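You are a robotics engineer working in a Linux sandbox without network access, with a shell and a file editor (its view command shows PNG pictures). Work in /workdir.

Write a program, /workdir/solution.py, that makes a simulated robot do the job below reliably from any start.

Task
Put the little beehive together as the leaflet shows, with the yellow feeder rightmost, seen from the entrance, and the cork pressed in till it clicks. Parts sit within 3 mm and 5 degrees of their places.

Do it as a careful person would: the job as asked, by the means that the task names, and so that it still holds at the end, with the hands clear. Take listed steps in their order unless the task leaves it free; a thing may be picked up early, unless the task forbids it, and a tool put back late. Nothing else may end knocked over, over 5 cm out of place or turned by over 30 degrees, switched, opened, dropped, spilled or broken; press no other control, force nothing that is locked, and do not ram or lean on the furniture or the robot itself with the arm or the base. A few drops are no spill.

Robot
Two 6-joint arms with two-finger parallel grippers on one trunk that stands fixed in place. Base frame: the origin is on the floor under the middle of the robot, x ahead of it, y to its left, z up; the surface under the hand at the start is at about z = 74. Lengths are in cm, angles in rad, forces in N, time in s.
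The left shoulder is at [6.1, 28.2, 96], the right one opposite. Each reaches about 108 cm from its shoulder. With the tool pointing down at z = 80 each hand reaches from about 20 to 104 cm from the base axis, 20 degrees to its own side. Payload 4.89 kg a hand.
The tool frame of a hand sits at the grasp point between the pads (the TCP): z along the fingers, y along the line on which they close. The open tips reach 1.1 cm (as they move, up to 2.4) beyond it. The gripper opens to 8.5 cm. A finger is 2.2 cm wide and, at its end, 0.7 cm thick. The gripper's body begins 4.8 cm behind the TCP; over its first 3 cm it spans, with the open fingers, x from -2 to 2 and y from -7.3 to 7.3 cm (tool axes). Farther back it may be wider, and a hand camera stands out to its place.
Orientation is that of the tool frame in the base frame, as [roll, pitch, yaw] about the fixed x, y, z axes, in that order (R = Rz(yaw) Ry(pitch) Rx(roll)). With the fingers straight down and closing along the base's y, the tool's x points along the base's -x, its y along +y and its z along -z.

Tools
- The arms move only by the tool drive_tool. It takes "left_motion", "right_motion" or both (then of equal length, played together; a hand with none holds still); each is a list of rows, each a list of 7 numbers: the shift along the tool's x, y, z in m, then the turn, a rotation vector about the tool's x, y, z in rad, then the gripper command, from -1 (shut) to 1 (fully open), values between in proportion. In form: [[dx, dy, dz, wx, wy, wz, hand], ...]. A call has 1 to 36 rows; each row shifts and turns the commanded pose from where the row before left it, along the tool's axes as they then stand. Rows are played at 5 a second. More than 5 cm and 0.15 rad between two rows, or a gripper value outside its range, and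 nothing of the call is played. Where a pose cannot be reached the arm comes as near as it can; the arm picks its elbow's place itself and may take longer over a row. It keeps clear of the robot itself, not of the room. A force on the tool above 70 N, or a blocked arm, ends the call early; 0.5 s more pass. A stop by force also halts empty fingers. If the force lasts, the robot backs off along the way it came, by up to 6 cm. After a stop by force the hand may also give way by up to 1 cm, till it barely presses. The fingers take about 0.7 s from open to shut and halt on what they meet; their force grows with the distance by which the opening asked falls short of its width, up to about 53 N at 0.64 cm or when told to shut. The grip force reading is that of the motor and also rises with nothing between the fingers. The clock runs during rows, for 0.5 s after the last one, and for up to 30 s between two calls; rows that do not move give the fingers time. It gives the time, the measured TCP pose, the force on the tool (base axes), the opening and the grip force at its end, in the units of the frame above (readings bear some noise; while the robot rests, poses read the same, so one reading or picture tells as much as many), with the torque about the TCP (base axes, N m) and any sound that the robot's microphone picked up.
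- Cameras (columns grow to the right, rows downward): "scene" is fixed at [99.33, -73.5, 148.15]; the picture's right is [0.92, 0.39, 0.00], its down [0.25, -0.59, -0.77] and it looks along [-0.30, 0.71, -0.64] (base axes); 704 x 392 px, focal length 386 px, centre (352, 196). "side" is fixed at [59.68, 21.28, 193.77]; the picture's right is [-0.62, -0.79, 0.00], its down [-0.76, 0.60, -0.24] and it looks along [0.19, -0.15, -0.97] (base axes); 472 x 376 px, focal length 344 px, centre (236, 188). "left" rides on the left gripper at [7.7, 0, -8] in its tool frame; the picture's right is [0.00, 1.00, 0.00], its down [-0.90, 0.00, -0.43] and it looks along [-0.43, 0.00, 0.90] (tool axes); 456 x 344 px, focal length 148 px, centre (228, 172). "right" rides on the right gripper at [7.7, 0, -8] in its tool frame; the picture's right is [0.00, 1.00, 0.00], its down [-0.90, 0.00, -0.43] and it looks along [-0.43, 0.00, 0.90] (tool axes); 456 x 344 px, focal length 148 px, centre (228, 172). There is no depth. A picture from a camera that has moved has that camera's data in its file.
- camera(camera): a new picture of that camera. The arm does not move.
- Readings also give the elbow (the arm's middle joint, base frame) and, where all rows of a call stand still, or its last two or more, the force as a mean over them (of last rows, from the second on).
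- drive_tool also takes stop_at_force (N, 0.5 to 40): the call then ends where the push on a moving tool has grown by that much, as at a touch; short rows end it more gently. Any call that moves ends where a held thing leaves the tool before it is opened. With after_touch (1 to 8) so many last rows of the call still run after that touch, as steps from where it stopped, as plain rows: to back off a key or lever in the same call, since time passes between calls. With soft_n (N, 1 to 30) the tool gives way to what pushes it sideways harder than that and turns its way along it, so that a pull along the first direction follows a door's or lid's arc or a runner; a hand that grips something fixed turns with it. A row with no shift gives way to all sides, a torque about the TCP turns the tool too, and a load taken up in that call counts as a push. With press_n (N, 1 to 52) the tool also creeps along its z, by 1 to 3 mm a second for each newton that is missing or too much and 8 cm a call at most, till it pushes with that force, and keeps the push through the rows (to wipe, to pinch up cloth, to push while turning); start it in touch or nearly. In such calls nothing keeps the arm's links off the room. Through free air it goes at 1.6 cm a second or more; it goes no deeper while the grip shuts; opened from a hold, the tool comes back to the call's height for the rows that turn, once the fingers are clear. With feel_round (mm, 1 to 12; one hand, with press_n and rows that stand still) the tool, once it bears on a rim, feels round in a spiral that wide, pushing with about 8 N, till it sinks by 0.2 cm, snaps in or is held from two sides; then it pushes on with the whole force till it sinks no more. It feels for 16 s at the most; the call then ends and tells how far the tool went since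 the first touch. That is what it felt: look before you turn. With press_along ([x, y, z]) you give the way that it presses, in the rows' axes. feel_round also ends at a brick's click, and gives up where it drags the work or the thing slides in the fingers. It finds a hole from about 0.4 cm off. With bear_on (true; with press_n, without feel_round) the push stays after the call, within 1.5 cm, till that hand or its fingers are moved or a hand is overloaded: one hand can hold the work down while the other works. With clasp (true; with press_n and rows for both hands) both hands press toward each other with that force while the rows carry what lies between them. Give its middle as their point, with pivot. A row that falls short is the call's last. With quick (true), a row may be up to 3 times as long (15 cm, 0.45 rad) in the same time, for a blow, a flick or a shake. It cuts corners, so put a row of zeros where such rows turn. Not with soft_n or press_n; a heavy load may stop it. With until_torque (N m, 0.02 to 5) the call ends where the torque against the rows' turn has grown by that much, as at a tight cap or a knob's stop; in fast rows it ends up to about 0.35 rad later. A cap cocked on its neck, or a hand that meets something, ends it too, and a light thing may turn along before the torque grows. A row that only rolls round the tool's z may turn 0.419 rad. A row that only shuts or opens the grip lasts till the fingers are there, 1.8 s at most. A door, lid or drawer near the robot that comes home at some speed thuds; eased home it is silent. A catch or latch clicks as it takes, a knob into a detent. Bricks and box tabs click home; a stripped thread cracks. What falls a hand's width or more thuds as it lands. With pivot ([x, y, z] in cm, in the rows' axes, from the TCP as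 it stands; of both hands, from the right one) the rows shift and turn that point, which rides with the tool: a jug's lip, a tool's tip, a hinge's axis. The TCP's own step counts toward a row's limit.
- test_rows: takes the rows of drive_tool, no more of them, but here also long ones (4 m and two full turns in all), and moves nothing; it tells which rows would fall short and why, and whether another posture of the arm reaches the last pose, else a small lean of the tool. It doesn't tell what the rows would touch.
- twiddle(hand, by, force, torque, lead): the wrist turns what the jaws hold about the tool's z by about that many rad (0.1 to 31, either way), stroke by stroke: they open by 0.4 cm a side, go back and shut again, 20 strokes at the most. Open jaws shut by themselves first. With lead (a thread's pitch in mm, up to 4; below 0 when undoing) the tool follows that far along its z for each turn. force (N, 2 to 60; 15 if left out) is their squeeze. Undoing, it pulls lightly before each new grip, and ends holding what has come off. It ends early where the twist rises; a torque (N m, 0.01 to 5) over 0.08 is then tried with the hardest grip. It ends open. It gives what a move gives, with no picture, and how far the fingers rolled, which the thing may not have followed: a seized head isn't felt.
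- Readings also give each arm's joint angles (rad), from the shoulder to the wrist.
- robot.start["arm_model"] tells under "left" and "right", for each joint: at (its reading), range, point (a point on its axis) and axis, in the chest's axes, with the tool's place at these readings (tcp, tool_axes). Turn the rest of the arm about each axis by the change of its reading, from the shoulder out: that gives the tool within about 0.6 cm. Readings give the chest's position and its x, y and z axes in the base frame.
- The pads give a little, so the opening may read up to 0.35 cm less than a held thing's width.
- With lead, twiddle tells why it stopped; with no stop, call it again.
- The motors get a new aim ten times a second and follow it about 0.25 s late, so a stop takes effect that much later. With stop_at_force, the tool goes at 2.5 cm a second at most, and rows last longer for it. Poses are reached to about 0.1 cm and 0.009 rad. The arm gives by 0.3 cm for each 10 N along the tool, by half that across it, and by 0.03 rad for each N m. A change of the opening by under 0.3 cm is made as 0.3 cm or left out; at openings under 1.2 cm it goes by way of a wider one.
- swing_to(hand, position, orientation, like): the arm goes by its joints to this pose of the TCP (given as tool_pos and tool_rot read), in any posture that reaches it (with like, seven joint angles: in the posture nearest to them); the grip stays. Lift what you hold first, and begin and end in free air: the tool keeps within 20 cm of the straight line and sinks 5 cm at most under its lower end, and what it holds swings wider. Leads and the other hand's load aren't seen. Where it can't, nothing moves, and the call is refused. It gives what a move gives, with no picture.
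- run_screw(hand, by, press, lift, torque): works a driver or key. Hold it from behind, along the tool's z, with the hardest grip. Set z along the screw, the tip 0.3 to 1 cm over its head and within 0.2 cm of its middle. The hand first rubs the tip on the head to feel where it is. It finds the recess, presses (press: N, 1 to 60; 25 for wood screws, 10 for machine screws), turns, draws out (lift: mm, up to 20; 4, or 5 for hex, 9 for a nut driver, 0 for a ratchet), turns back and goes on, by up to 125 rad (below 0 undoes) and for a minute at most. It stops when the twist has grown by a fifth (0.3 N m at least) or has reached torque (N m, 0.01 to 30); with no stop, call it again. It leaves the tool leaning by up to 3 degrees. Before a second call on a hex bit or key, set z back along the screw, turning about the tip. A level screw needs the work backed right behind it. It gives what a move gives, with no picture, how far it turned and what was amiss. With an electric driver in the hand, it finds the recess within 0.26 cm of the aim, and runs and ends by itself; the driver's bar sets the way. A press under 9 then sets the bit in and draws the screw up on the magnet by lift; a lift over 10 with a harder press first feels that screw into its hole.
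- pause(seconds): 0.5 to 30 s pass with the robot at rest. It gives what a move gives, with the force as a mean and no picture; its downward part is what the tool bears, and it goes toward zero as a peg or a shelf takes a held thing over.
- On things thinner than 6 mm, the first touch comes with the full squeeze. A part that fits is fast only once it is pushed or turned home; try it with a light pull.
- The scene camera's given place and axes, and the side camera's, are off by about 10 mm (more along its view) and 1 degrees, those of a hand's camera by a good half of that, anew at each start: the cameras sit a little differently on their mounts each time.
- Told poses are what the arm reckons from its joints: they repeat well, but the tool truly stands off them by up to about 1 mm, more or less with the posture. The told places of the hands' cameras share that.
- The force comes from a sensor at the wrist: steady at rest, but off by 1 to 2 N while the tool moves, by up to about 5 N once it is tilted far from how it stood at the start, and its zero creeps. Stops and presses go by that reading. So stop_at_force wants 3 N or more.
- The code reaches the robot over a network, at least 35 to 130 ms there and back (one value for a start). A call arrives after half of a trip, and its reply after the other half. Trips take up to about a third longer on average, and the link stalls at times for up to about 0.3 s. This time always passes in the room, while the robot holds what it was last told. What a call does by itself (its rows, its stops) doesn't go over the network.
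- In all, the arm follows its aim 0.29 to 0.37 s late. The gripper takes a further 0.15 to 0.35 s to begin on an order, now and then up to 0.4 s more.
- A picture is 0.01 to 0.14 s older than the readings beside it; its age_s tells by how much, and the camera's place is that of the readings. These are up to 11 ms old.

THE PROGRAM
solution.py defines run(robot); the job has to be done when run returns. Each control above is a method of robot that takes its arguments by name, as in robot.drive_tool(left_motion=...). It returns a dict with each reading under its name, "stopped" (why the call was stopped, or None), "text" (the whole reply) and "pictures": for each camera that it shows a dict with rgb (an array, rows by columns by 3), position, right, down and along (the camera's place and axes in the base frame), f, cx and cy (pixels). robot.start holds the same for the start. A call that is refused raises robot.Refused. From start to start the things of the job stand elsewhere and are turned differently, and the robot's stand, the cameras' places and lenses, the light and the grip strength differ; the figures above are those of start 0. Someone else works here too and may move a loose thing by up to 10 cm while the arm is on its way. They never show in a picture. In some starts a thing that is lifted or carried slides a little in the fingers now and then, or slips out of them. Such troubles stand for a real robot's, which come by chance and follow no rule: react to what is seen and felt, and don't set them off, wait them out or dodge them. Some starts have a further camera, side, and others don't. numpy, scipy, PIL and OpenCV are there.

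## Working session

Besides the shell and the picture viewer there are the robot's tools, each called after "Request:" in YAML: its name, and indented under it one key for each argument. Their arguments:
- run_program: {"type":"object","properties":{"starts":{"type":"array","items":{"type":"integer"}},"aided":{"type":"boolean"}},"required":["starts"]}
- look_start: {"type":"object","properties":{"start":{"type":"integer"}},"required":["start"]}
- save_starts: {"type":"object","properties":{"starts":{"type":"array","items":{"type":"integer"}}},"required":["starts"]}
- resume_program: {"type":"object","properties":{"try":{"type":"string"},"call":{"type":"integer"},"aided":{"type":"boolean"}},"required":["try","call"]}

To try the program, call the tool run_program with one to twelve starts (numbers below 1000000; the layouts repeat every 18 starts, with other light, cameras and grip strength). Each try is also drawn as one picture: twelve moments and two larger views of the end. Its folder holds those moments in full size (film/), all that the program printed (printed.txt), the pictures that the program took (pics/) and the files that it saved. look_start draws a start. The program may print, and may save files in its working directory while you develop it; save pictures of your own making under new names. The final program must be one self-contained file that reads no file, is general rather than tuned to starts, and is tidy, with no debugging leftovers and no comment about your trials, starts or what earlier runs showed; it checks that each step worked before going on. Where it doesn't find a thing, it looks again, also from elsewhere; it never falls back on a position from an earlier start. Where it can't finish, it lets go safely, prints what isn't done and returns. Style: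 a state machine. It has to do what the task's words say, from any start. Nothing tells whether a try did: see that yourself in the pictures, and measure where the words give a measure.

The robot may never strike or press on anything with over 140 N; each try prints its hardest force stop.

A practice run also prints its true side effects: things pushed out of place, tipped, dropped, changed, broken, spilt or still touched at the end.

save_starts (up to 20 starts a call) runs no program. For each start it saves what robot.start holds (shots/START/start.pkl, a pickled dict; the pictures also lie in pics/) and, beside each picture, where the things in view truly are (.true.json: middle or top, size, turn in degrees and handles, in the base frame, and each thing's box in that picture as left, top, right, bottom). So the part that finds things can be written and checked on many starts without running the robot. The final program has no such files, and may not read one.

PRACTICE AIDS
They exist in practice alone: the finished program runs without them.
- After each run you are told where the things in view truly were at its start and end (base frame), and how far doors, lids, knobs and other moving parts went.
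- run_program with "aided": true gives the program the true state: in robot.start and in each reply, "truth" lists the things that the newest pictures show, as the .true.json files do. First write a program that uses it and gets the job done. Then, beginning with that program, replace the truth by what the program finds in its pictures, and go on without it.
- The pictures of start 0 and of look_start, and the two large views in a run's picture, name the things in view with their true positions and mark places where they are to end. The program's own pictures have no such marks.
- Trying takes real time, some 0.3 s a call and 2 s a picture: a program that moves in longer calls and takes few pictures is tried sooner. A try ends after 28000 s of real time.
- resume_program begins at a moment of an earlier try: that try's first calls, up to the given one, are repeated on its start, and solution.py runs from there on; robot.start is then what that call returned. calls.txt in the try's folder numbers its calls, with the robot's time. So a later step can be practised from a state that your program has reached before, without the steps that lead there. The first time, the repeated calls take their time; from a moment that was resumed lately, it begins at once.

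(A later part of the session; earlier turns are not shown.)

```bash
cd /workdir && cat src/g_arm.py src/h_plan.py
```

```text
# ------------------------------------------------------------------------------- arms and routes

LEAST_SLACK = 0.4       # of the arm's full stretch that stays unused
MOST_ROLL = 2.93        # of the last joint
LINK_RADIUS = 5.5


class Arm:
    """Works out how one arm stands for poses of its tool."""

    def __init__(self, start, hand):
        told = start["arm_model"][hand]
        chest = pose_of(start["chest position"], start["chest axes"])
        tool = chest @ pose_of(told["tcp"], told["tool_axes"])
        axes = np.array(told["axis"]) @ chest[:3, :3].T
        self.base, shoulder, _, elbow, forearm_end, knuckle, flange = carried(chest, np.array(told["point"]))
        wrist = knuckle + axes[5] * ((flange - knuckle) @ axes[5])
        across = axes[1] * np.sign(np.cross(wrist - self.base, axes[1])[2])
        self.wrist = carried(inverse(tool), wrist)
        self.offset, self.forearm_offset = across @ (wrist - self.base), across @ (forearm_end - self.base)
        self.upper_arm = np.linalg.norm(np.cross(across, elbow - shoulder))
        self.forearm = np.linalg.norm(np.cross(across, forearm_end - elbow))
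        link = unit(np.cross(across, tool[:3, 2]))
        self.link = link @ (knuckle - wrist)
        self.roll_sign = np.sign(axes[6] @ tool[:3, 2])
        self.roll_zero = told["at"][6] + self.roll_sign * np.arctan2(link @ tool[:3, 1], link @ tool[:3, 0])

    def postures(self, poses):
        """For an array of poses: the unused stretch, the last joint's angle and points along the links."""
        wrist = poses[..., :3, :3] @ self.wrist + poses[..., :3, 3]
        x, y, _ = np.moveaxis(wrist - self.base, -1, 0)
        heading = np.arctan2(y, x) - np.arcsin(np.clip(self.offset / np.hypot(x, y), -1, 1))
        ahead = np.stack([np.cos(heading), np.sin(heading), 0 * heading], axis=-1)
        across = np.cross(UP, ahead)
        link = unit(np.cross(across, poses[..., :3, 2]))
        roll = wrapped(self.roll_zero - self.roll_sign * np.arctan2((link * poses[..., :3, 1]).sum(axis=-1),
                                                                    (link * poses[..., :3, 0]).sum(axis=-1)))
        knuckle = wrist + self.link * link
        out, rise = ((knuckle - self.base) * ahead).sum(axis=-1), knuckle[..., 2] - self.base[2]
        span = np.hypot(out, rise)
        lift = np.arctan2(rise, out) + np.arccos(np.clip(
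            (self.upper_arm ** 2 + span ** 2 - self.forearm ** 2) / (2 * self.upper_arm * span), -1, 1))[...]
        elbow = self.base + self.forearm_offset * across + self.upper_arm * (
            np.cos(lift)[..., None] * ahead + np.sin(lift)[..., None] * UP)
        end = knuckle + (self.forearm_offset - self.offset) * across
        links = [wrist + 5 * poses[..., :3, 2], wrist, knuckle, (knuckle + end) / 2]
        links += [end + share * (elbow - end) for share in (0, 0.2, 0.4)]
        return self.upper_arm + self.forearm - span, roll, np.stack(links, axis=-2)

    def strain(self, poses, solids=()):
        """How awkward the poses are for the arm; infinite where it can't take them among the solids."""
        slack, roll, links = self.postures(poses)
        for model, pose in solids:
            if pose[2, 3] + model.high[2] + LINK_RADIUS > links[..., 2].min():
                outside = np.abs(carried(inverse(pose), links) - model.middle) - (model.high - model.middle)
                slack = slack * (np.linalg.norm(np.maximum(outside, 0), axis=-1).min(axis=-1) > LINK_RADIUS)
        inward = -(poses[..., :2, 2] * unit(poses[..., :2, 3] - self.base[:2])).sum(axis=-1)
        cost = (np.maximum(4 - slack, 0) / 2 + np.maximum(1.2 - slack, 0) * 2
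                + np.maximum(np.abs(roll) - 2.6, 0) * 2 + np.maximum(inward, 0) * 3)
        return np.where((slack > LEAST_SLACK) & (np.abs(roll) < MOST_ROLL) & (inward < 0.55), cost, np.inf)


class Skyline:
    """How high things stand over each square centimetre, for moving above them."""
    CORNER, SIZE = np.array([0, -120]), (160, 240)

    def __init__(self, things):
        self.tops = np.full(self.SIZE, TABLE_HEIGHT, np.float32)
        for thing in things:
            self.tops = np.maximum(self.tops, self.covered(thing.points) * np.float32(thing.points[:, 2].max()))
        self.near, self.wide = (cv2.dilate(self.tops, cv2.getStructuringElement(cv2.MORPH_ELLIPSE, (size, size)))
                                for size in (5, 11))

    @classmethod
    def cells(cls, points):
        cells = np.clip(np.rint(points[..., :2] - cls.CORNER).astype(np.int32), 0, np.int32(cls.SIZE) - 1)
        return cells[..., 0], cells[..., 1]

    @classmethod
    def covered(cls, points):
        """The cells under the points' convex hull."""
        outline = cv2.convexHull(np.stack(cls.cells(points)[::-1], axis=1))
        return cv2.fillConvexPoly(np.zeros(cls.SIZE, np.uint8), outline, 1)

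    def lacking(self, arm, body, poses):
        """How much each pose must rise for the body's points (in the tool frame) and the arm to pass freely."""
        points = np.einsum("nij,pj->npi", poses[:, :3, :3], body) + poses[:, None, :3, 3]
        lack = []
        for tops, places, margin in ((self.near, points, 2.0), (self.wide, arm.postures(poses)[2], LINK_RADIUS + 1)):
            lack.append((tops[self.cells(places)] + margin - places[..., 2]).max(axis=1))
        return np.maximum(np.maximum(*lack), 0)


def arch(heights):
    """The lowest line without a dip that nowhere lies under these heights."""
    count = len(heights)
    line = np.array(heights)
    for a, b in itertools.combinations(range(count), 2):
        line[a:b + 1] = np.maximum(line[a:b + 1], np.linspace(heights[a], heights[b], b - a + 1))
    return line


def route(arm, skyline, body, start, goal):
    """Poses from above the start to above the goal, over all that stands between; None if there is no way."""
    shares = np.linspace(0, 1, 21)
    swing = yaw_of(goal @ inverse(start))
    for pull, swing in itertools.product((0, 12, 24), (swing, swing - np.copysign(2 * np.pi, swing))):
        unswung = turn(z=-swing) @ goal
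        poses = np.array([turn(z=share * swing) @ blend(start, unswung, share)
                          for share in (np.clip((shares - 0.15) / 0.7, 0, 1) if pull else shares)])
        poses[:, :3, 3] = start[:3, 3] + np.outer(shares, goal[:3, 3] - start[:3, 3])
        pulled = pull * np.minimum(4 * np.minimum(shares, 1 - shares), 1)
        poses[:, :2, 3] -= pulled[:, None] * unit(poses[:, :2, 3] - arm.base[:2])
        lack = skyline.lacking(arm, body, poses)
        lack[1:-1] = np.max([lack[:-2], lack[1:-1], lack[2:]], axis=0) if apart(start, goal)[0] > 25 else lack[1:-1]
        poses[:, 2, 3] = arch(poses[:, 2, 3] + lack)
        slack, roll, _ = arm.postures(poses)
        if slack.min() > LEAST_SLACK / 2 and np.abs(np.unwrap(roll)).max() < MOST_ROLL + 0.08:
            return list(poses)
    return None


def body_points(opening, held=None):
    """Points all over the gripper and over the (model, place) that it holds, in the tool frame."""
    points = gripper(round(opening, 1)).points[::5]
    return points if held is None else np.vstack([points, carried(held[1], held[0].points[::2])])


# ------------------------------------------------------------------------------------- planning

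LEANS = np.radians(np.arange(-50, 51, 10))
CANTS = np.radians([0, -11, 11, -22, 22])
STAGING_COST = 2.5      # of setting a part down on the way, in the measure of the arms' strain
MOVING_COST = 10.0      # of building elsewhere than where the floor stands
EASY_BUILD = 30.0       # the cost of a whole hive up to which no better site is sought


@functools.cache
def grasps(kind):
    """All ways to take a part of this kind: the pinches, the tool's poses in the part's frame, and drawbacks."""
    ways = list(itertools.product(kind.pinches, (-np.pi / 2, np.pi / 2), LEANS))
    poses = [tool_down(pinch.x, pinch.y, pinch.bottom + 1.1 * abs(np.sin(lean)), pinch.heading + side, lean)
             @ shift(z=-tip_length(pinch.width)) for pinch, side, lean in ways]
    return ([pinch for pinch, _, _ in ways], np.array(poses),
            np.array([pinch.drawback + (lean / 0.45) ** 2 for pinch, _, lean in ways]))


@dataclasses.dataclass
class Plan:
    """How one hand takes a thing to its goal."""
    thing: Thing
    side: int               # which hand
    number: int             # of the grasp
    taking: np.ndarray      # the tool's pose in the thing's frame as the fingers shut
    goal: np.ndarray
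    opening: float          # when going down to take it
    release: float          # when letting go
    cost: float
    place: np.ndarray = None    # of the goal in the floor's frame, where it lies in the hive

    @property
    def pinch(self):
        return grasps(self.thing.kind)[0][self.number]

    @property
    def grasp(self):
        return grasps(self.thing.kind)[1][self.number]


def raised(poses, height):
    return shift(z=height) @ poses


def alike_poses(kind, pose):
    return [pose @ turn(z=angle) for angle in np.arange(kind.symmetry) * 2 * np.pi / kind.symmetry]


def entry_height(kind):
    """From how far above its place in the hive the part is lowered."""
    return kind.model.high[2] + LUG_DEPTH + 1.2 if kind in RACK_OF else {BLOCK: 3.5, CORK: 3.5}.get(kind, 2.2)


def finger_room(pinch, tool, own, solids):
    """The widest of the pinch's openings that has room at this pose, and what its tightness costs."""
    best = None, np.inf
    for rank, opening in enumerate(pinch.openings):
        hand = gripper(opening), tool
        gap = min(clearance(hand, solid) for solid in solids if solid is not TABLE)
        if min(gap, clearance(hand, own), clearance(hand, TABLE)) > 0.05:
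            best = min(best, (opening, 0.2 * rank + 2.5 * max(0.7 - gap, 0)), key=lambda each: each[1])
            if gap > 0.7:
                break
    return best


def cheapest(plans):
    return min(filter(None, plans), key=lambda plan: plan.cost, default=None)


class Planner:
    """Chooses hands, grasps and places."""

    def __init__(self, arms, scene):
        self.arms, self.scene = arms, scene
        self.failed = []        # (thing, number of the grasp) of attempts that went wrong
        self.in_hand = None     # the plan of a thing that is still held

    def reach_costs(self, kind, poses, lift, solids=()):
        """For each hand, each of the part's poses and each grasp: the arm's strain there and when lifted."""
        tools = np.array(poses)[:, None] @ grasps(kind)[1]
        return np.array([np.maximum(arm.strain(tools, solids), arm.strain(raised(tools, lift))) for arm in self.arms])

    def takings(self, thing, solids=()):
        """For each hand and grasp: the cost, and the tool's pose in the thing's frame.

        A narrow part that stands on the table may be taken with the fingers canted; it tips as they shut.
        """
        pinches, places, drawbacks = grasps(thing.kind)
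        narrow = min(thing.kind.model.high[:2]) < 1 and thing.pose[2, 3] < TABLE_HEIGHT + 0.5
        cants = CANTS if narrow else CANTS[:1]
        middles = np.array([upright(pinch.x, pinch.y, pinch.bottom + 0.7, pinch.heading) for pinch in pinches])
        ways = np.array([middles @ turn(y=cant) @ np.linalg.inv(middles) @ places for cant in cants])
        costs = np.array([np.maximum(arm.strain(thing.pose @ ways, solids), arm.strain(raised(thing.pose @ ways, 2)))
                          for arm in self.arms]) + 5 * np.abs(cants)[:, None] + drawbacks
        for number in (number for failed, number in self.failed if failed is thing):
            costs[..., [pinch == pinches[number] for pinch in pinches]] += 0.4
            costs[..., number] += 1
        if self.in_hand:
            costs[:] = np.inf
            costs[self.in_hand.side, 0, self.in_hand.number] = 0
        return costs.min(axis=1, keepdims=True), ways[costs.argmin(axis=1), np.arange(len(places))]

    def placing_costs(self, kind, goal):
        return self.reach_costs(kind, alike_poses(kind, goal), entry_height(kind)).min(axis=1, keepdims=True)

    def access(self, thing, solids):
        """The least that it costs to take the thing among these solids."""
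        costs, ways = self.takings(thing, solids)
        best = np.inf
        for side, _, number in zip(*np.unravel_index(np.argsort(costs, axis=None)[:80], costs.shape)):
            if costs[side, 0, number] < best:
                room = finger_room(grasps(thing.kind)[0][number], thing.pose @ ways[side, number], thing.solid, solids)
                best = min(best, costs[side, 0, number] + room[1])
        return best

    def transfer(self, thing, goals, lift, goal_costs=0.0):
        """The least awkward way to bring the thing to one of the goals, lowering it by lift; None if there is none."""
        kind, solids, skyline = thing.kind, self.scene.solids(thing), Skyline(self.scene.without(thing))
        pinches, places, _ = grasps(kind)
        costs, ways = self.takings(thing, solids)
        costs = costs + self.reach_costs(kind, goals, lift, solids) + np.reshape(goal_costs, (-1, 1))
        for arm, cost in zip(self.arms, costs):
            cost += 0.1 * np.abs(arm.postures(np.array(goals)[:, None] @ places)[1] - arm.postures(thing.pose @ places)[1])
        room = functools.cache(lambda side, n: finger_room(pinches[n], thing.pose @ ways[side, n], thing.solid, solids))
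        best, tried = None, np.zeros(len(pinches))
        for side, choice, number in zip(*np.unravel_index(np.argsort(costs, axis=None), costs.shape)):
            cost, goal, bound = costs[side, choice, number], goals[choice], best.cost - 0.2 if best else np.inf
            if cost >= bound or tried.sum() > 150:
                break
            opening, tightness = room(side, number)
            if cost + tightness >= bound or tried[number] > (60 if self.in_hand else 5):
                continue
            tried[number] += 1
            start, end = thing.pose @ ways[side, number], goal @ places[number]
            release, end_tightness = finger_room(pinches[number], end, (kind.model, goal), solids)
            cost += tightness + 0.3 * end_tightness
            body = body_points(opening, (kind.model, inverse(places[number])))
            if cost < bound and route(self.arms[side], skyline, body, start, end):
                best = Plan(thing, side, number, ways[side, number], goal, opening, release, cost)
        return best

    def free_spots(self, thing, margin, added=(), ignored=()):
        """Poses on the table at which the thing would stand clear of the others by the margin."""
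        free = Skyline([*self.scene.without(thing, *ignored), *added]).tops <= TABLE_HEIGHT
        room = cv2.distanceTransform(np.uint8(free), cv2.DIST_L2, 5) * self.scene.surface
        middles = np.argwhere(room[::2, ::2] > margin) * 2 + Skyline.CORNER
        model, spots = thing.kind.model, []
        footprint = np.array(list(itertools.product(*np.linspace(model.low[:2], model.high[:2], 9).T)))
        for yaw in np.arange(0, 2 * np.pi - 0.01, 2 * np.pi if thing.kind is CORK else np.pi / 12):
            fits = room[Skyline.cells(middles[:, None] + footprint @ turn(z=yaw)[:2, :2].T)].min(axis=1) > margin
            spots += [upright(x, y, TABLE_HEIGHT, yaw) for x, y in middles[fits]]
        return spots

    def staging(self, thing, site):
        """A plan that sets the thing down where it can be taken anew, beside the finished hive."""
        kind, hive = thing.kind, [(FLOOR.model, site)] + [(each.model, site @ place) for each, place in STEPS]
        onward = grasps(kind)[2] + self.placing_costs(kind, site @ dict(STEPS)[kind])
        for margin in (4.5, 2.5, 1.5):
            spots = self.free_spots(thing, margin, [Thing(FLOOR, site)])
            spots = [spots[index] for index in np.random.default_rng(0).permutation(len(spots))[:150]]
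            if spots:
                costs = (onward + self.reach_costs(kind, spots, 4, hive)).min(axis=(0, 2))
                plan = self.transfer(thing, spots, 3, costs + STAGING_COST)
                if plan:
                    return plan
        return None

    def floor_move(self, site):
        """The next move that brings the floor to the site: small parts that are in the way go first."""
        for thing in self.scene.all(BLOCK, CORK):
            if clearance((FLOOR.model, site), thing.solid) < 1:
                return self.staging(thing, site)
        return self.transfer(self.scene.floor, [site], 3)

    def rescue(self, step):
        """A plan that fetches a part from behind the hive before this step's tier bars the way to it."""
        site, kinds = self.scene.floor.pose, [kind for kind, _ in STEPS]
        built = [(kind.model, site @ place) for kind, place in STEPS]
        for thing in self.scene.without(*self.scene.hive):
            if thing.kind in kinds[step + 1:] and apart(thing.pose, site)[0] < 35:
                turn_of = len(kinds) - 1 - kinds[::-1].index(thing.kind)
                now = self.access(thing, self.scene.solids(thing))
                soon = self.access(thing, self.scene.solids(thing) + [built[step]])
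                later = self.access(thing, self.scene.solids(thing, *self.scene.all(*kinds[:turn_of])) + built[:turn_of])
                if soon > now + 1 and later > now + STAGING_COST and (plan := self.staging(thing, site)):
                    return plan
        return None

    def put_down(self, plan, site):
        """A plan that frees the hand of what it holds by this plan; None if there is none."""
        planner = Planner(self.arms, self.scene)
        planner.in_hand = plan
        if plan.thing.kind is FLOOR:
            return planner.transfer(plan.thing, self.free_spots(plan.thing, 1.5)[::10] + [site], 3)
        return planner.staging(plan.thing, site)

    def next_move(self, site):
        """The next plan on the way to a hive at this site; None if there is none."""
        floor = self.scene.floor
        if floor.place is None:
            return self.floor_move(site)
        step = len(self.scene.hive) - 1
        kind, place = STEPS[step]
        if kind in (DEEP_BOX, SHALLOW_BOX) and (plan := self.rescue(step)):
            return plan
        things = self.scene.loose(kind)
        things = [thing for thing in things if crowds(kind, thing.pose, [floor.solid])] or things
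        plan = cheapest(self.transfer(thing, alike_poses(kind, floor.pose @ place), entry_height(kind)) for thing in things)
        if plan:
            plan.place = inverse(floor.pose) @ plan.goal
        if not plan or plan.cost > STAGING_COST + 1.5:
            plan = cheapest([plan] + [self.staging(thing, floor.pose) for thing in things])
        return plan

    def rehearse(self, site):
        """What it would cost to build the whole hive at this site; steps that can't be done count dearly."""
        scene, total = self.scene.copy(), 0.0
        planner = Planner(self.arms, scene)
        for _ in range(len(STEPS) + 8):
            if scene.floor.place is None and same_place(FLOOR, scene.floor.pose, site, 1.5):
                scene.floor.place = np.eye(4)
            plan = planner.next_move(site) if len(scene.hive) <= len(STEPS) else None
            if plan is None:
                break
            plan.thing.pose, plan.thing.place, total = plan.goal, plan.place, total + plan.cost + plan.cost ** 2 / 5
        return total + 100 * (len(STEPS) + 1 - len(scene.hive))

    def site_strain(self, site):
        """About how awkward it is for the arms to put the parts together at this site."""
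        return sum((self.placing_costs(kind, site @ place) + grasps(kind)[2]).min(axis=(1, 2)).clip(0, 4).mean()
                   * INVENTORY[kind] for kind, place in dict(STEPS).items())

    def site(self):
        """Where to build: where the floor stands, unless the arms work much more easily elsewhere."""
        floor, small = self.scene.floor, self.scene.all(BLOCK, CORK)
        options = [(self.rehearse(floor.pose), floor.pose)]
        if options[0][0] > EASY_BUILD:
            spots = self.free_spots(floor, 1.9, ignored=small)
            spots = sorted(spots, key=lambda spot: np.hypot(*spot[:2, 3] * [1, 2]) + 10 * abs(spot[0, 0]))[:300:2]
            in_the_way = [sum(clearance((FLOOR.model, spot), thing.solid) < 1 for thing in small) for spot in spots]
            costs = [self.site_strain(spot) + STAGING_COST * count for spot, count in zip(spots, in_the_way)]
            for index in np.argsort(costs):
                if len(options) < 6 and not any(same_place(FLOOR, spots[index], site, 3) for _, site in options):
                    options.append((self.rehearse(spots[index]) + MOVING_COST, spots[index]))
        return min(options, key=lambda each: each[0])[1]
```

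```bash
cd /workdir && cat src/i_hand.py src/j_machine.py
```

```text
# ---------------------------------------------------------------------------------------- hands

ROWS_A_CALL = 36
ROW_TURN = 0.13


class Trouble(Exception):
    """Something went otherwise than planned."""


def evenly(path, step):
    """Poses along a path that lie no more than a step and a row's turn apart."""
    spans = [max(distance / step, angle / ROW_TURN) + 1e-6 for distance, angle in map(apart, path, path[1:])]
    ends = np.r_[0, np.cumsum(spans)]
    places = np.interp(np.linspace(0, ends[-1], int(ends[-1]) + 2)[1:], ends, np.arange(len(path)))
    before = np.minimum(places.astype(int), len(path) - 2)
    return [blend(path[index], path[index + 1], place - index) for place, index in zip(places, before)]


class Hand:
    """Drives one arm with its gripper, and takes its camera's pictures."""

    def __init__(self, robot, name):
        self.robot, self.name, self.reading = robot, name, robot.start
        self.arm = Arm(robot.start, name)
        self.rest = tool_down(*self.arm.base[:2] * [1, 1.1] + [50, 0], TABLE_HEIGHT + 34)
        self.mount_error, self.gain = np.eye(4), 1.0
        self.opening = FULL_OPENING     # as last asked
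        self.held = None                # the thing in the fingers
        self.hold = None                # its pose in the tool frame
        self.trail = []                 # the last route, by which it can back out
        self.clicked = False            # whether a click was heard since it last took something

    def read(self, quantity):
        return np.array(self.reading[f"{self.name}_{quantity}"], float)

    @property
    def pose(self):
        return pose_of(self.read("tool_pos"), Rotation.from_euler("xyz", self.read("tool_rot")).as_matrix().T)

    @property
    def width(self):
        return float(np.clip(self.read("width"), 0, FULL_OPENING))

    @property
    def body(self):
        return body_points(max(self.width, self.opening), self.held and (self.held.kind.model, self.hold))

    def play(self, steps, **options):
        """One call of drive_tool, with a row for each of these changes of pose; True if a touch ended it."""
        command = 2 * self.opening / FULL_OPENING - 1
        rows = [[*map(float, step[:3, 3] / 100), *map(float, rotation_vector(step)), command] for step in steps]
        self.reading = self.robot.drive_tool(**{f"{self.name}_motion": rows}, **options)
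        stopped = self.reading["stopped"]
        self.clicked |= any(sound in self.reading["text"].partition("heard:")[2] for sound in ("click", "snap"))
        if self.held:
            self.held.pose = self.pose @ self.hold
            if self.width < 0.6 or "left the tool" in (stopped or ""):
                raise Trouble(f"the {self.held.kind.name} left the fingers")
        if stopped and "as much as was asked" not in stopped:
            raise Trouble(stopped)
        return bool(stopped)

    def follow(self, poses, step=3.5, **options):
        """Moves along the poses and comes to rest; True if a touch ended the move."""
        while poses:
            path = evenly([self.pose] + poses, step)
            path, poses = [self.pose] + path[:ROWS_A_CALL - 1], path[ROWS_A_CALL - 1:]
            steps = [inverse(a) @ b for a, b in zip(path, path[1:])]
            if self.play(steps + [np.eye(4)] * (not poses), **options):
                return True
            distance, angle = apart(self.pose, path[-1])
            if distance > 1 or angle > 0.08:
                raise Trouble(f"the {self.name} arm fell short of its pose")
        return False

    def feel(self, pose, force=5.0, step=0.45):
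        """Goes straight toward the pose until it touches something; True if it did."""
        return self.follow([pose], step, stop_at_force=force)

    def rise(self, skyline):
        """Goes straight up until the hand and what it holds are over all that stands round them."""
        lacking = skyline.lacking(self.arm, self.body, self.pose[None])[0]
        if lacking > 0.2 and self.feel(raised(self.pose, lacking), force=14):
            raise Trouble(f"the {self.name} hand is caught")

    def travel(self, goal, skyline):
        """Goes over all that stands in the way, to the goal or as near above it as is free."""
        back = []
        while not (way := route(self.arm, skyline, self.body, ([self.pose] + back)[-1], goal)):
            if self.held or len(back) == len(self.trail):
                raise Trouble(f"there is no way for the {self.name} arm")
            back.append(self.trail[-1 - len(back)])
        self.follow(back, step=2)
        if way[0][2, 3] > self.pose[2, 3] + 0.3:
            self.follow(way[:1], step=2)
        self.trail = way
        self.follow(way[1:])

    def push_down(self, force, **options):
        """Pushes straight down with this force, and eases off again."""
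        along = [*map(float, -UP @ self.pose[:3, :3])]
        with contextlib.suppress(Trouble):
            self.play([np.eye(4)] * 15, press_n=force, press_along=along, **options)
        self.play([np.eye(4)] * 10, press_n=6.0, press_along=along)

    def set_opening(self, opening):
        if opening != self.opening:
            self.opening = opening
            self.play([np.eye(4)] * 2)

    def take(self, thing, hold):
        self.held, self.hold, self.clicked = thing, hold, False

    def let_go(self, opening):
        self.held = None
        self.set_opening(opening)

    def picture(self):
        return self.robot.camera(camera=self.name)["pictures"][self.name]

    def view_of(self, picture, opening):
        clear = clear_of_gripper(picture, CAMERA_MOUNT @ self.mount_error, opening)
        return View(picture, camera_pose(picture) @ self.mount_error, clear, self.gain)

    def look(self):
        return self.view_of(self.picture(), self.width)

    def vantage(self, near, points, skyline, solids):
        """A pose beside this one, and turned as it is, from which the camera sees most of the points."""
        offsets = [(reach * np.cos(angle), reach * np.sin(angle), 0) for reach in (6, 12, 18)
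                   for angle in np.arange(12) * np.pi / 6]
        poses = np.array([shift(*offset) @ near for offset in offsets])
        poses[:, 2, 3] += skyline.lacking(self.arm, self.body, poses)
        points = points[np.random.default_rng(0).permutation(len(points))[:150]]
        blank = self.view_of(self.robot.start["pictures"][self.name], self.width)
        scores = []
        for pose, strain in zip(poses, self.arm.strain(poses)):
            blank.pose = pose @ CAMERA_MOUNT
            sight = points[blank.sees(blank.project(points))] - blank.eye
            distances = np.linalg.norm(sight, axis=1)
            held = [(self.held.kind.model, pose @ self.hold)] if self.held else []
            seen = cast(held + solids, blank.eye, unit(sight))[0] > distances - 0.1
            scores.append((1 / np.maximum(distances[seen], 14)).sum() / (1 + strain / 4) + 1e-3 * np.isfinite(strain))
        return poses[np.argmax(scores)]


# -------------------------------------------------------------------------------- state machine

TOUR = ((72, 8, 0.0), (88, 8, 0.2), (88, 56, 0.2), (72, 56, 0.0))    # x, y and lean of the left hand's viewpoints
SURE_SCORE, FAIR_SCORE = 0.95, 0.8
GOOD_MATCH, LEAST_MATCH = 0.55, 0.35
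LEAST_EXTENT = 150      # pixels of edges
MOST_ATTEMPTS = 12      # at one step
SEAT_FORCE, CORK_FORCE = 5.0, 52.0
NUDGES = 0.14 * np.array([(0, 0), (1, 0), (-1, 0), (0, 1), (0, -1), (2, 0), (-2, 0), (1, 1), (-1, -1), (1, -1),
                          (-1, 1), (0, 2), (0, -2), (3, 0), (-3, 0)])     # along and across a part that won't go in


class State(enum.Enum):
    SURVEY = enum.auto()        # look over the table and find the parts
    SEARCH = enum.auto()        # look again, from elsewhere, for what is missing
    CHOOSE = enum.auto()        # choose the next part, hand, grasp and goal
    APPROACH = enum.auto()      # go over the part and see where it stands now
    GRASP = enum.auto()
    CARRY = enum.auto()
    SEAT = enum.auto()          # lower the part into its place in the hive
    SET_DOWN = enum.auto()      # lower it onto the table
    PRESS = enum.auto()         # push the cork home
    CHECK = enum.auto()         # see whether the part sits where it should
    RECOVER = enum.auto()       # take stock after trouble
    FINISH = enum.auto()
    DONE = enum.auto()


def levelled(thing):
    """The thing's pose, set upright on its support if it is nearly so, and the leeway for fitting it from there."""
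    height = thing.pose[2, 3] - TABLE_HEIGHT
    level = min(thing.kind.levels, key=lambda each: abs(each - height))
    if abs(level - height) > 0.7 or tilt_of(thing.pose) > 0.08:
        return thing.pose, (0.2, 0.2, 0.1, 0.02, 0.02, 0.03)
    return upright(*thing.pose[:2, 3], TABLE_HEIGHT + level, yaw_of(thing.pose)), (0.3, 0.3, 0.08, 0.005, 0.005, 0.04)


def misfit(thing, goal):
    """How far the thing's middle is off its goal sideways, and by how much it stands proud where it is highest."""
    off = thing.points - carried(goal, thing.kind.model.points)
    return np.linalg.norm(off[:, :2].mean(axis=0)), off[:, 2].max()


class Builder:
    """Builds the hive.  Each state is a method that returns the next state."""

    def __init__(self, robot):
        self.hands = [Hand(robot, name) for name in HANDS]
        self.scene = Scene()
        self.planner = Planner([hand.arm for hand in self.hands], self.scene)
        self.site = None        # where the hive is to stand
        self.plan = None
        self.attempts = 0       # since the hive last grew
        self.problem = None

    def run(self):
        state = State.SURVEY
        while state is not State.DONE:
            try:
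                state = getattr(self, state.name.lower())()
            except (Trouble, self.hands[0].robot.Refused) as trouble:
                self.problem, self.attempts = str(trouble), self.attempts + 1
                state = State.DONE if state is State.FINISH else State.RECOVER

    @property
    def hand(self):
        return self.hands[self.plan.side]

    @property
    def goal(self):
        return self.plan.goal if self.plan.place is None else self.scene.floor.pose @ self.plan.place

    @property
    def skyline(self):
        return Skyline(self.scene.without(*(hand.held for hand in self.hands)))

    def sought(self):
        return [kind for kind, count in INVENTORY.items() if len(self.scene.all(kind)) < count]

    def missing(self):
        return [kind for kind in self.sought() if kind.pinches]

    def take_turn(self, hand):
        """Sends the other hand out of this one's way."""
        for other in self.hands:
            if other is not hand and apart(other.pose, other.rest)[0] > 2:
                other.travel(other.rest, self.skyline)

    # ---- seeing

    def relocate(self, members, views, guess, tight):
        """Fits things that move as one, each with its place in the first one's frame; False if they aren't seen.

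        Where they aren't near the guess, somebody may have moved them: they are then sought round about.
        A hive that is hidden from these views is taken to stand where it stood.
        """
        lead = members[0][0]
        group = [(thing.kind.model, place) for thing, place in members
                 if place[2, 3] + thing.kind.model.high[2] > lead.kind.model.high[2] - 9]
        others = self.scene.solids(*(thing for thing, _ in members), *(hand.held for hand in self.hands))
        wide = (0.8, 0.8, *tight[2:5], 0.1)
        found = track(views, group, guess, others, tight, (wide, 0.1))
        if lead.place is not None and found.extent < LEAST_EXTENT:
            return True
        if found.match < GOOD_MATCH:
            x, y, z = guess[:3, 3]
            kind = lead.kind if lead.place is None else dataclasses.replace(lead.kind, levels=(z - TABLE_HEIGHT,))
            twins = [twin.solid for twin in self.scene.all(lead.kind) if twin is not lead]
            for _, pose in self.scene.sightings(views, kind, (x - 14, x + 14, y - 14, y + 14), 1, others)[:2]:
                pose = min(alike_poses(kind, pose), key=lambda each: apart(each, guess)[1])
                other = fit(views, group, pose, others, wide, (5, 2))
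                if other.match > max(found.match + 0.1, GOOD_MATCH) and not crowds(kind, other.pose, twins):
                    found = other
        paint = paint_match(views, lead.kind.model, found.pose, others) + 0.2 * (len(members) > 1)
        if found.match < LEAST_MATCH or found.match + paint < 0.7:
            return False
        for thing, place in members:
            thing.pose = found.pose @ place
        return True

    def locate(self, thing, views):
        """Updates a loose thing's pose from close views; False if they don't show it."""
        for rack in self.scene.all(RACK_OF.get(thing.kind)):
            frames = self.scene.racked(rack)
            if thing in dict(frames) and self.relocate([(rack, np.eye(4))] + frames, views, *levelled(rack)):
                return self.relocate([(thing, np.eye(4))], views, thing.pose, (0.05, 0.05, 0.05, 0.005, 0.01, 0.01))
        return self.relocate([(thing, np.eye(4))], views, *levelled(thing))

    def locate_hive(self, views, give=0.1):
        """Updates the hive's pose, which may be off by about give, from close views; False if they don't show it."""
        floor = self.scene.floor
        hive = sorted(self.scene.hive, key=lambda thing: (thing.kind not in TIERS, -thing.place[2, 3]))
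        height = np.clip(floor.pose[2, 3], TABLE_HEIGHT - 0.15, TABLE_HEIGHT + 0.15)
        guess = upright(*floor.pose[:2, 3], height, yaw_of(floor.pose)) @ hive[0].place
        members = [(thing, inverse(hive[0].place) @ thing.place) for thing in hive]
        seen = self.relocate(members, views, guess, (give, give, give / 3, 0.001, 0.001, give / 10))
        if apart(guess, hive[0].pose)[0] > 2 and len(hive) == 1:
            self.site = floor.place = None
            raise Trouble("the floor has been moved")
        return seen

    def look_holding(self):
        """Takes a picture, and sees in it whether the part is still in the fingers and has slid down."""
        hand, thing, view = self.hand, self.hand.held, self.hand.look()
        give = (0.1, 0.1, 0.1, 0.01, 0.01, 0.01) if thing.kind in TIERS else (0.02, 0.02, 0.03, 0.002, 0.002, 0.003)
        group, others = [(thing.kind.model, np.eye(4))], self.scene.solids(thing)
        firm = fit([view], group, thing.pose, others, give, (3, 2))
        slid = fit([view], group, raised(thing.pose, -0.5), others, (*give[:2], 0.6, *give[3:]), (12, 5, 2))
        sunk = thing.pose[2, 3] - slid.pose[2, 3]
        if sunk > 0.27 and slid.match > max(firm.match + 0.08, LEAST_MATCH):
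            thing.pose = raised(thing.pose, -sunk)
            hand.hold = inverse(hand.pose) @ thing.pose
        elif max(firm.match, slid.match) < LEAST_MATCH:
            raise Trouble(f"the {thing.kind.name} isn't seen in the fingers")
        view.carrying = [thing.solid]
        return view

    def line_up(self, give=0.1):
        return self.locate_hive([self.look_holding()], give)

    def go_beside(self, pose, things):
        """Brings the hand to a place beside this pose from which it has a good view of the things' top."""
        points = np.vstack([thing.points for thing in things])
        points = points[points[:, 2] > points[:, 2].max() - 3]
        solids = [thing.solid for thing in {*self.scene.hive, *things}]
        self.hand.travel(self.hand.vantage(pose, points, self.skyline, solids), self.skyline)

    # ---- states

    def survey(self):
        views = []
        for hand, offset in zip(self.hands, (0, -64)):
            hand.set_opening(FULL_OPENING)
            pictures = [hand.picture()]
            self.take_turn(hand)
            for x, y, lean in TOUR if offset == 0 else TOUR[::-1]:
                hand.follow([tool_down(x, y + offset, TABLE_HEIGHT + 26.5, 0, lean)], step=4.5)
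                pictures.append(hand.picture())
            hand.mount_error = mount_error(pictures)[0]
            hand.gain = light_gain([hand.view_of(picture, FULL_OPENING) for picture in pictures])
            views += [hand.view_of(picture, FULL_OPENING) for picture in pictures]
        for kind, count in INVENTORY.items():
            self.scene.discover(views, kind, count, SURE_SCORE if kind.pinches else FAIR_SCORE)
        return State.SEARCH if self.missing() else State.CHOOSE

    def search(self):
        x, y = self.plan.thing.pose[:2, 3] if self.plan else (80, 0)
        spots = [(x - 10, y), (x - 4, y + 12), (x - 4, y - 12)]
        spots += [(x, y) for y in (50, 30, 10, -10, -30, -50) for x in (68, 90)]
        views = []
        for number, (x, y) in enumerate(spots):
            hand = self.hands[int(y < 0)]
            poses = np.array([tool_down(x - back, y, TABLE_HEIGHT + 22, 0, 0.25) for back in range(0, 40, 4)])
            poses[:, 2, 3] += self.skyline.lacking(hand.arm, hand.body, poses)
            self.take_turn(hand)
            with contextlib.suppress(Trouble):
                hand.travel(poses[np.argmin(hand.arm.strain(poses))], self.skyline)
            hand.set_opening(FULL_OPENING)
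            views.append(hand.look())
            for kind in self.sought() if number % 3 == 2 else ():
                self.scene.discover(views, kind, INVENTORY[kind],
                                    SURE_SCORE if kind.pinches and number < len(spots) - 1 else FAIR_SCORE)
            if not self.missing():
                return State.CHOOSE
        self.problem = "not found: " + ", ".join(kind.name for kind in self.missing())
        return State.FINISH

    def choose(self):
        if len(self.scene.hive) > len(STEPS) or self.attempts > MOST_ATTEMPTS:
            return State.FINISH
        if self.site is None:
            self.scene.surface = Skyline.covered(np.vstack([thing.points for thing in self.scene.things]))
            self.site = self.planner.site()
        floor = self.scene.floor
        if floor.place is None and same_place(FLOOR, floor.pose, self.site, 1.5):
            floor.place = np.eye(4)
        plan = self.planner.next_move(self.site)
        if plan is None:
            self.problem = "no grasp and no way were found for the next part"
            return State.FINISH
        self.plan, self.attempts = plan, self.attempts + 1
        return State.APPROACH

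    def approach(self):
        hand, thing, planned = self.hand, self.plan.thing, self.plan.thing.pose
        self.take_turn(hand)
        hand.travel(raised(thing.pose @ self.plan.taking, 3), self.skyline)
        hand.set_opening(self.plan.opening)
        if not self.locate(thing, [hand.look()]):
            self.scene.things.remove(thing)
            return State.SEARCH
        return State.GRASP if same_place(thing.kind, planned, thing.pose, 1.0) else State.CHOOSE

    def grasp(self):
        hand, plan, thing = self.hand, self.plan, self.plan.thing
        above, aim = hand.pose, thing.pose @ plan.taking
        hand.follow([raised(aim, above[2, 3] - aim[2, 3])])
        touched = hand.feel(aim, force=4) and hand.pose[2, 3] > aim[2, 3] + 0.3
        if touched or not self.locate(thing, [hand.look()]) or apart(aim, thing.pose @ plan.taking)[0] > 0.7:
            raise Trouble(f"the {thing.kind.name} wasn't between the fingers")
        if apart(hand.pose, thing.pose @ plan.taking)[0] > 0.2:
            hand.feel(thing.pose @ plan.taking, force=4)
        off = inverse(hand.pose) @ thing.pose @ plan.taking
        hand.set_opening(0)
        if abs(hand.width - plan.pinch.width + 0.1) > 0.35:
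            raise Trouble(f"the fingers didn't shut on the {thing.kind.name}")
        hand.take(thing, shift(off[0, 3], 0, off[2, 3]) @ turn(y=rotation_vector(off)[1]) @ inverse(plan.grasp))
        if thing.kind is CORK and plan.place is not None and misfit(thing, self.goal)[0] < 0.5:
            return State.PRESS
        hand.rise(self.skyline)
        self.look_holding()
        return State.CARRY

    def carry(self):
        hand = self.hand
        if self.plan.place is not None:
            self.go_beside(self.goal @ inverse(hand.hold), self.scene.hive)
            if not self.line_up(give=0.3):
                raise Trouble("the hive isn't seen where it stood")
        hand.travel(self.goal @ inverse(hand.hold), self.skyline)
        return State.SET_DOWN if self.plan.place is None else State.PRESS if hand.held.kind is CORK else State.SEAT

    def lower(self, height, nudge=(0, 0)):
        """Brings the held part over its goal, and down to this height over it or to a touch."""
        hand = self.hand
        aim = self.goal @ shift(*nudge) @ inverse(hand.hold)
        hand.feel(raised(aim, hand.pose[2, 3] - aim[2, 3]), SEAT_FORCE)
        slow = max(height, 1.0)
        if (hand.pose[2, 3] < aim[2, 3] + slow + 0.3 or not hand.feel(raised(aim, slow), SEAT_FORCE)) and height < slow:
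            hand.feel(raised(aim, height), SEAT_FORCE, step=0.2)

    def release(self):
        self.hand.let_go(self.plan.release)
        self.hand.feel(raised(self.hand.pose, 3), force=8)

    def seat(self):
        hand, thing = self.hand, self.plan.thing
        self.line_up()
        if thing.kind in RACK_OF:
            self.lower(2.8)
            self.line_up()
        around = list(NUDGES[:, ::-1] if thing.kind in RACK_OF else NUDGES)
        nudges, lowest, allowed = around.copy(), np.inf, 0.7 if thing.kind in RACK_OF else 0.33
        while nudges:
            nudge = nudges.pop(0)
            self.lower(-0.5, nudge)
            self.line_up()
            proud = thing.pose[2, 3] - self.goal[2, 3]
            if proud < allowed:
                self.release()
                return State.CHECK
            if proud < lowest - 0.5:
                nudges, lowest = [nudge + each for each in around[1:]], proud
            allowed += 0.015
            hand.feel(raised(hand.pose, 0.9), force=14)
            self.line_up()
        raise Trouble(f"the {thing.kind.name} doesn't go into its place")

    def set_down(self):
        hand, thing = self.hand, self.plan.thing
        self.look_holding()
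        self.lower(-0.5)
        if misfit(thing, self.goal)[1] > 1.2:
            raise Trouble(f"something is in the way of the {thing.kind.name}")
        self.release()
        if not self.locate(thing, [hand.look()]):
            self.scene.things.remove(thing)
        return State.SEARCH if self.missing() else State.CHOOSE

    def press(self):
        hand = self.hand
        self.line_up()
        self.lower(-0.5)
        hand.push_down(CORK_FORCE)
        if not hand.clicked:
            hand.push_down(CORK_FORCE, feel_round=4)
        self.release()
        if not hand.clicked:
            hand.set_opening(0)
            hand.feel(self.goal @ self.plan.grasp, force=4, step=0.3)
            hand.push_down(CORK_FORCE)
            self.release()
        return State.CHECK

    def check(self):
        hand, thing = self.hand, self.plan.thing
        thing.pose, views = self.goal, [hand.look()]
        self.go_beside(raised(hand.pose, 2), [thing])
        views.append(hand.look())
        self.locate_hive(views)
        found = track(views, [(thing.kind.model, np.eye(4))], self.goal, self.scene.solids(thing),
                      (0.08, 0.08, 0.04, 0.004, 0.004, 0.01), ((0.6, 0.6, 1.0, 0.08, 0.08, 0.06), 0.18))
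        thing.pose = found.pose
        aside, proud = misfit(thing, self.goal)
        if thing.kind is CORK and hand.clicked or found.match > LEAST_MATCH and aside < 0.5 and proud < 0.4:
            thing.pose, thing.place, self.attempts = self.goal, self.plan.place, 0
        return State.CHOOSE

    def recover(self):
        if self.plan is None or self.attempts > MOST_ATTEMPTS:
            return State.FINISH
        hand, thing = self.hand, self.plan.thing
        self.planner.failed.append((thing, self.plan.number))
        if hand.held and hand.width > 0.6:
            hand.rise(self.skyline)
            self.plan = self.planner.put_down(self.plan, self.scene.floor.pose if self.site is None else self.site) or self.plan
            return State.CARRY
        if hand.held:
            self.scene.things.remove(thing)
        hand.let_go(self.plan.opening)
        hand.rise(self.skyline)
        return State.SEARCH if self.missing() else State.CHOOSE

    def finish(self):
        left = [kind.name for kind, _ in STEPS[max(len(self.scene.hive) - 1, 0):]]
        print(f"Not done ({self.problem}): {', '.join(left)}" if left else "The hive is built.")
        for hand in self.hands:
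            if hand.held:
                hand.feel(raised(hand.pose, TABLE_HEIGHT - 0.5 - hand.held.points[:, 2].min()), SEAT_FORCE)
                hand.let_go(self.plan.release)
            hand.rise(self.skyline)
            hand.travel(hand.rest, self.skyline)
        return State.DONE


def run(robot):
    Builder(robot).run()
```

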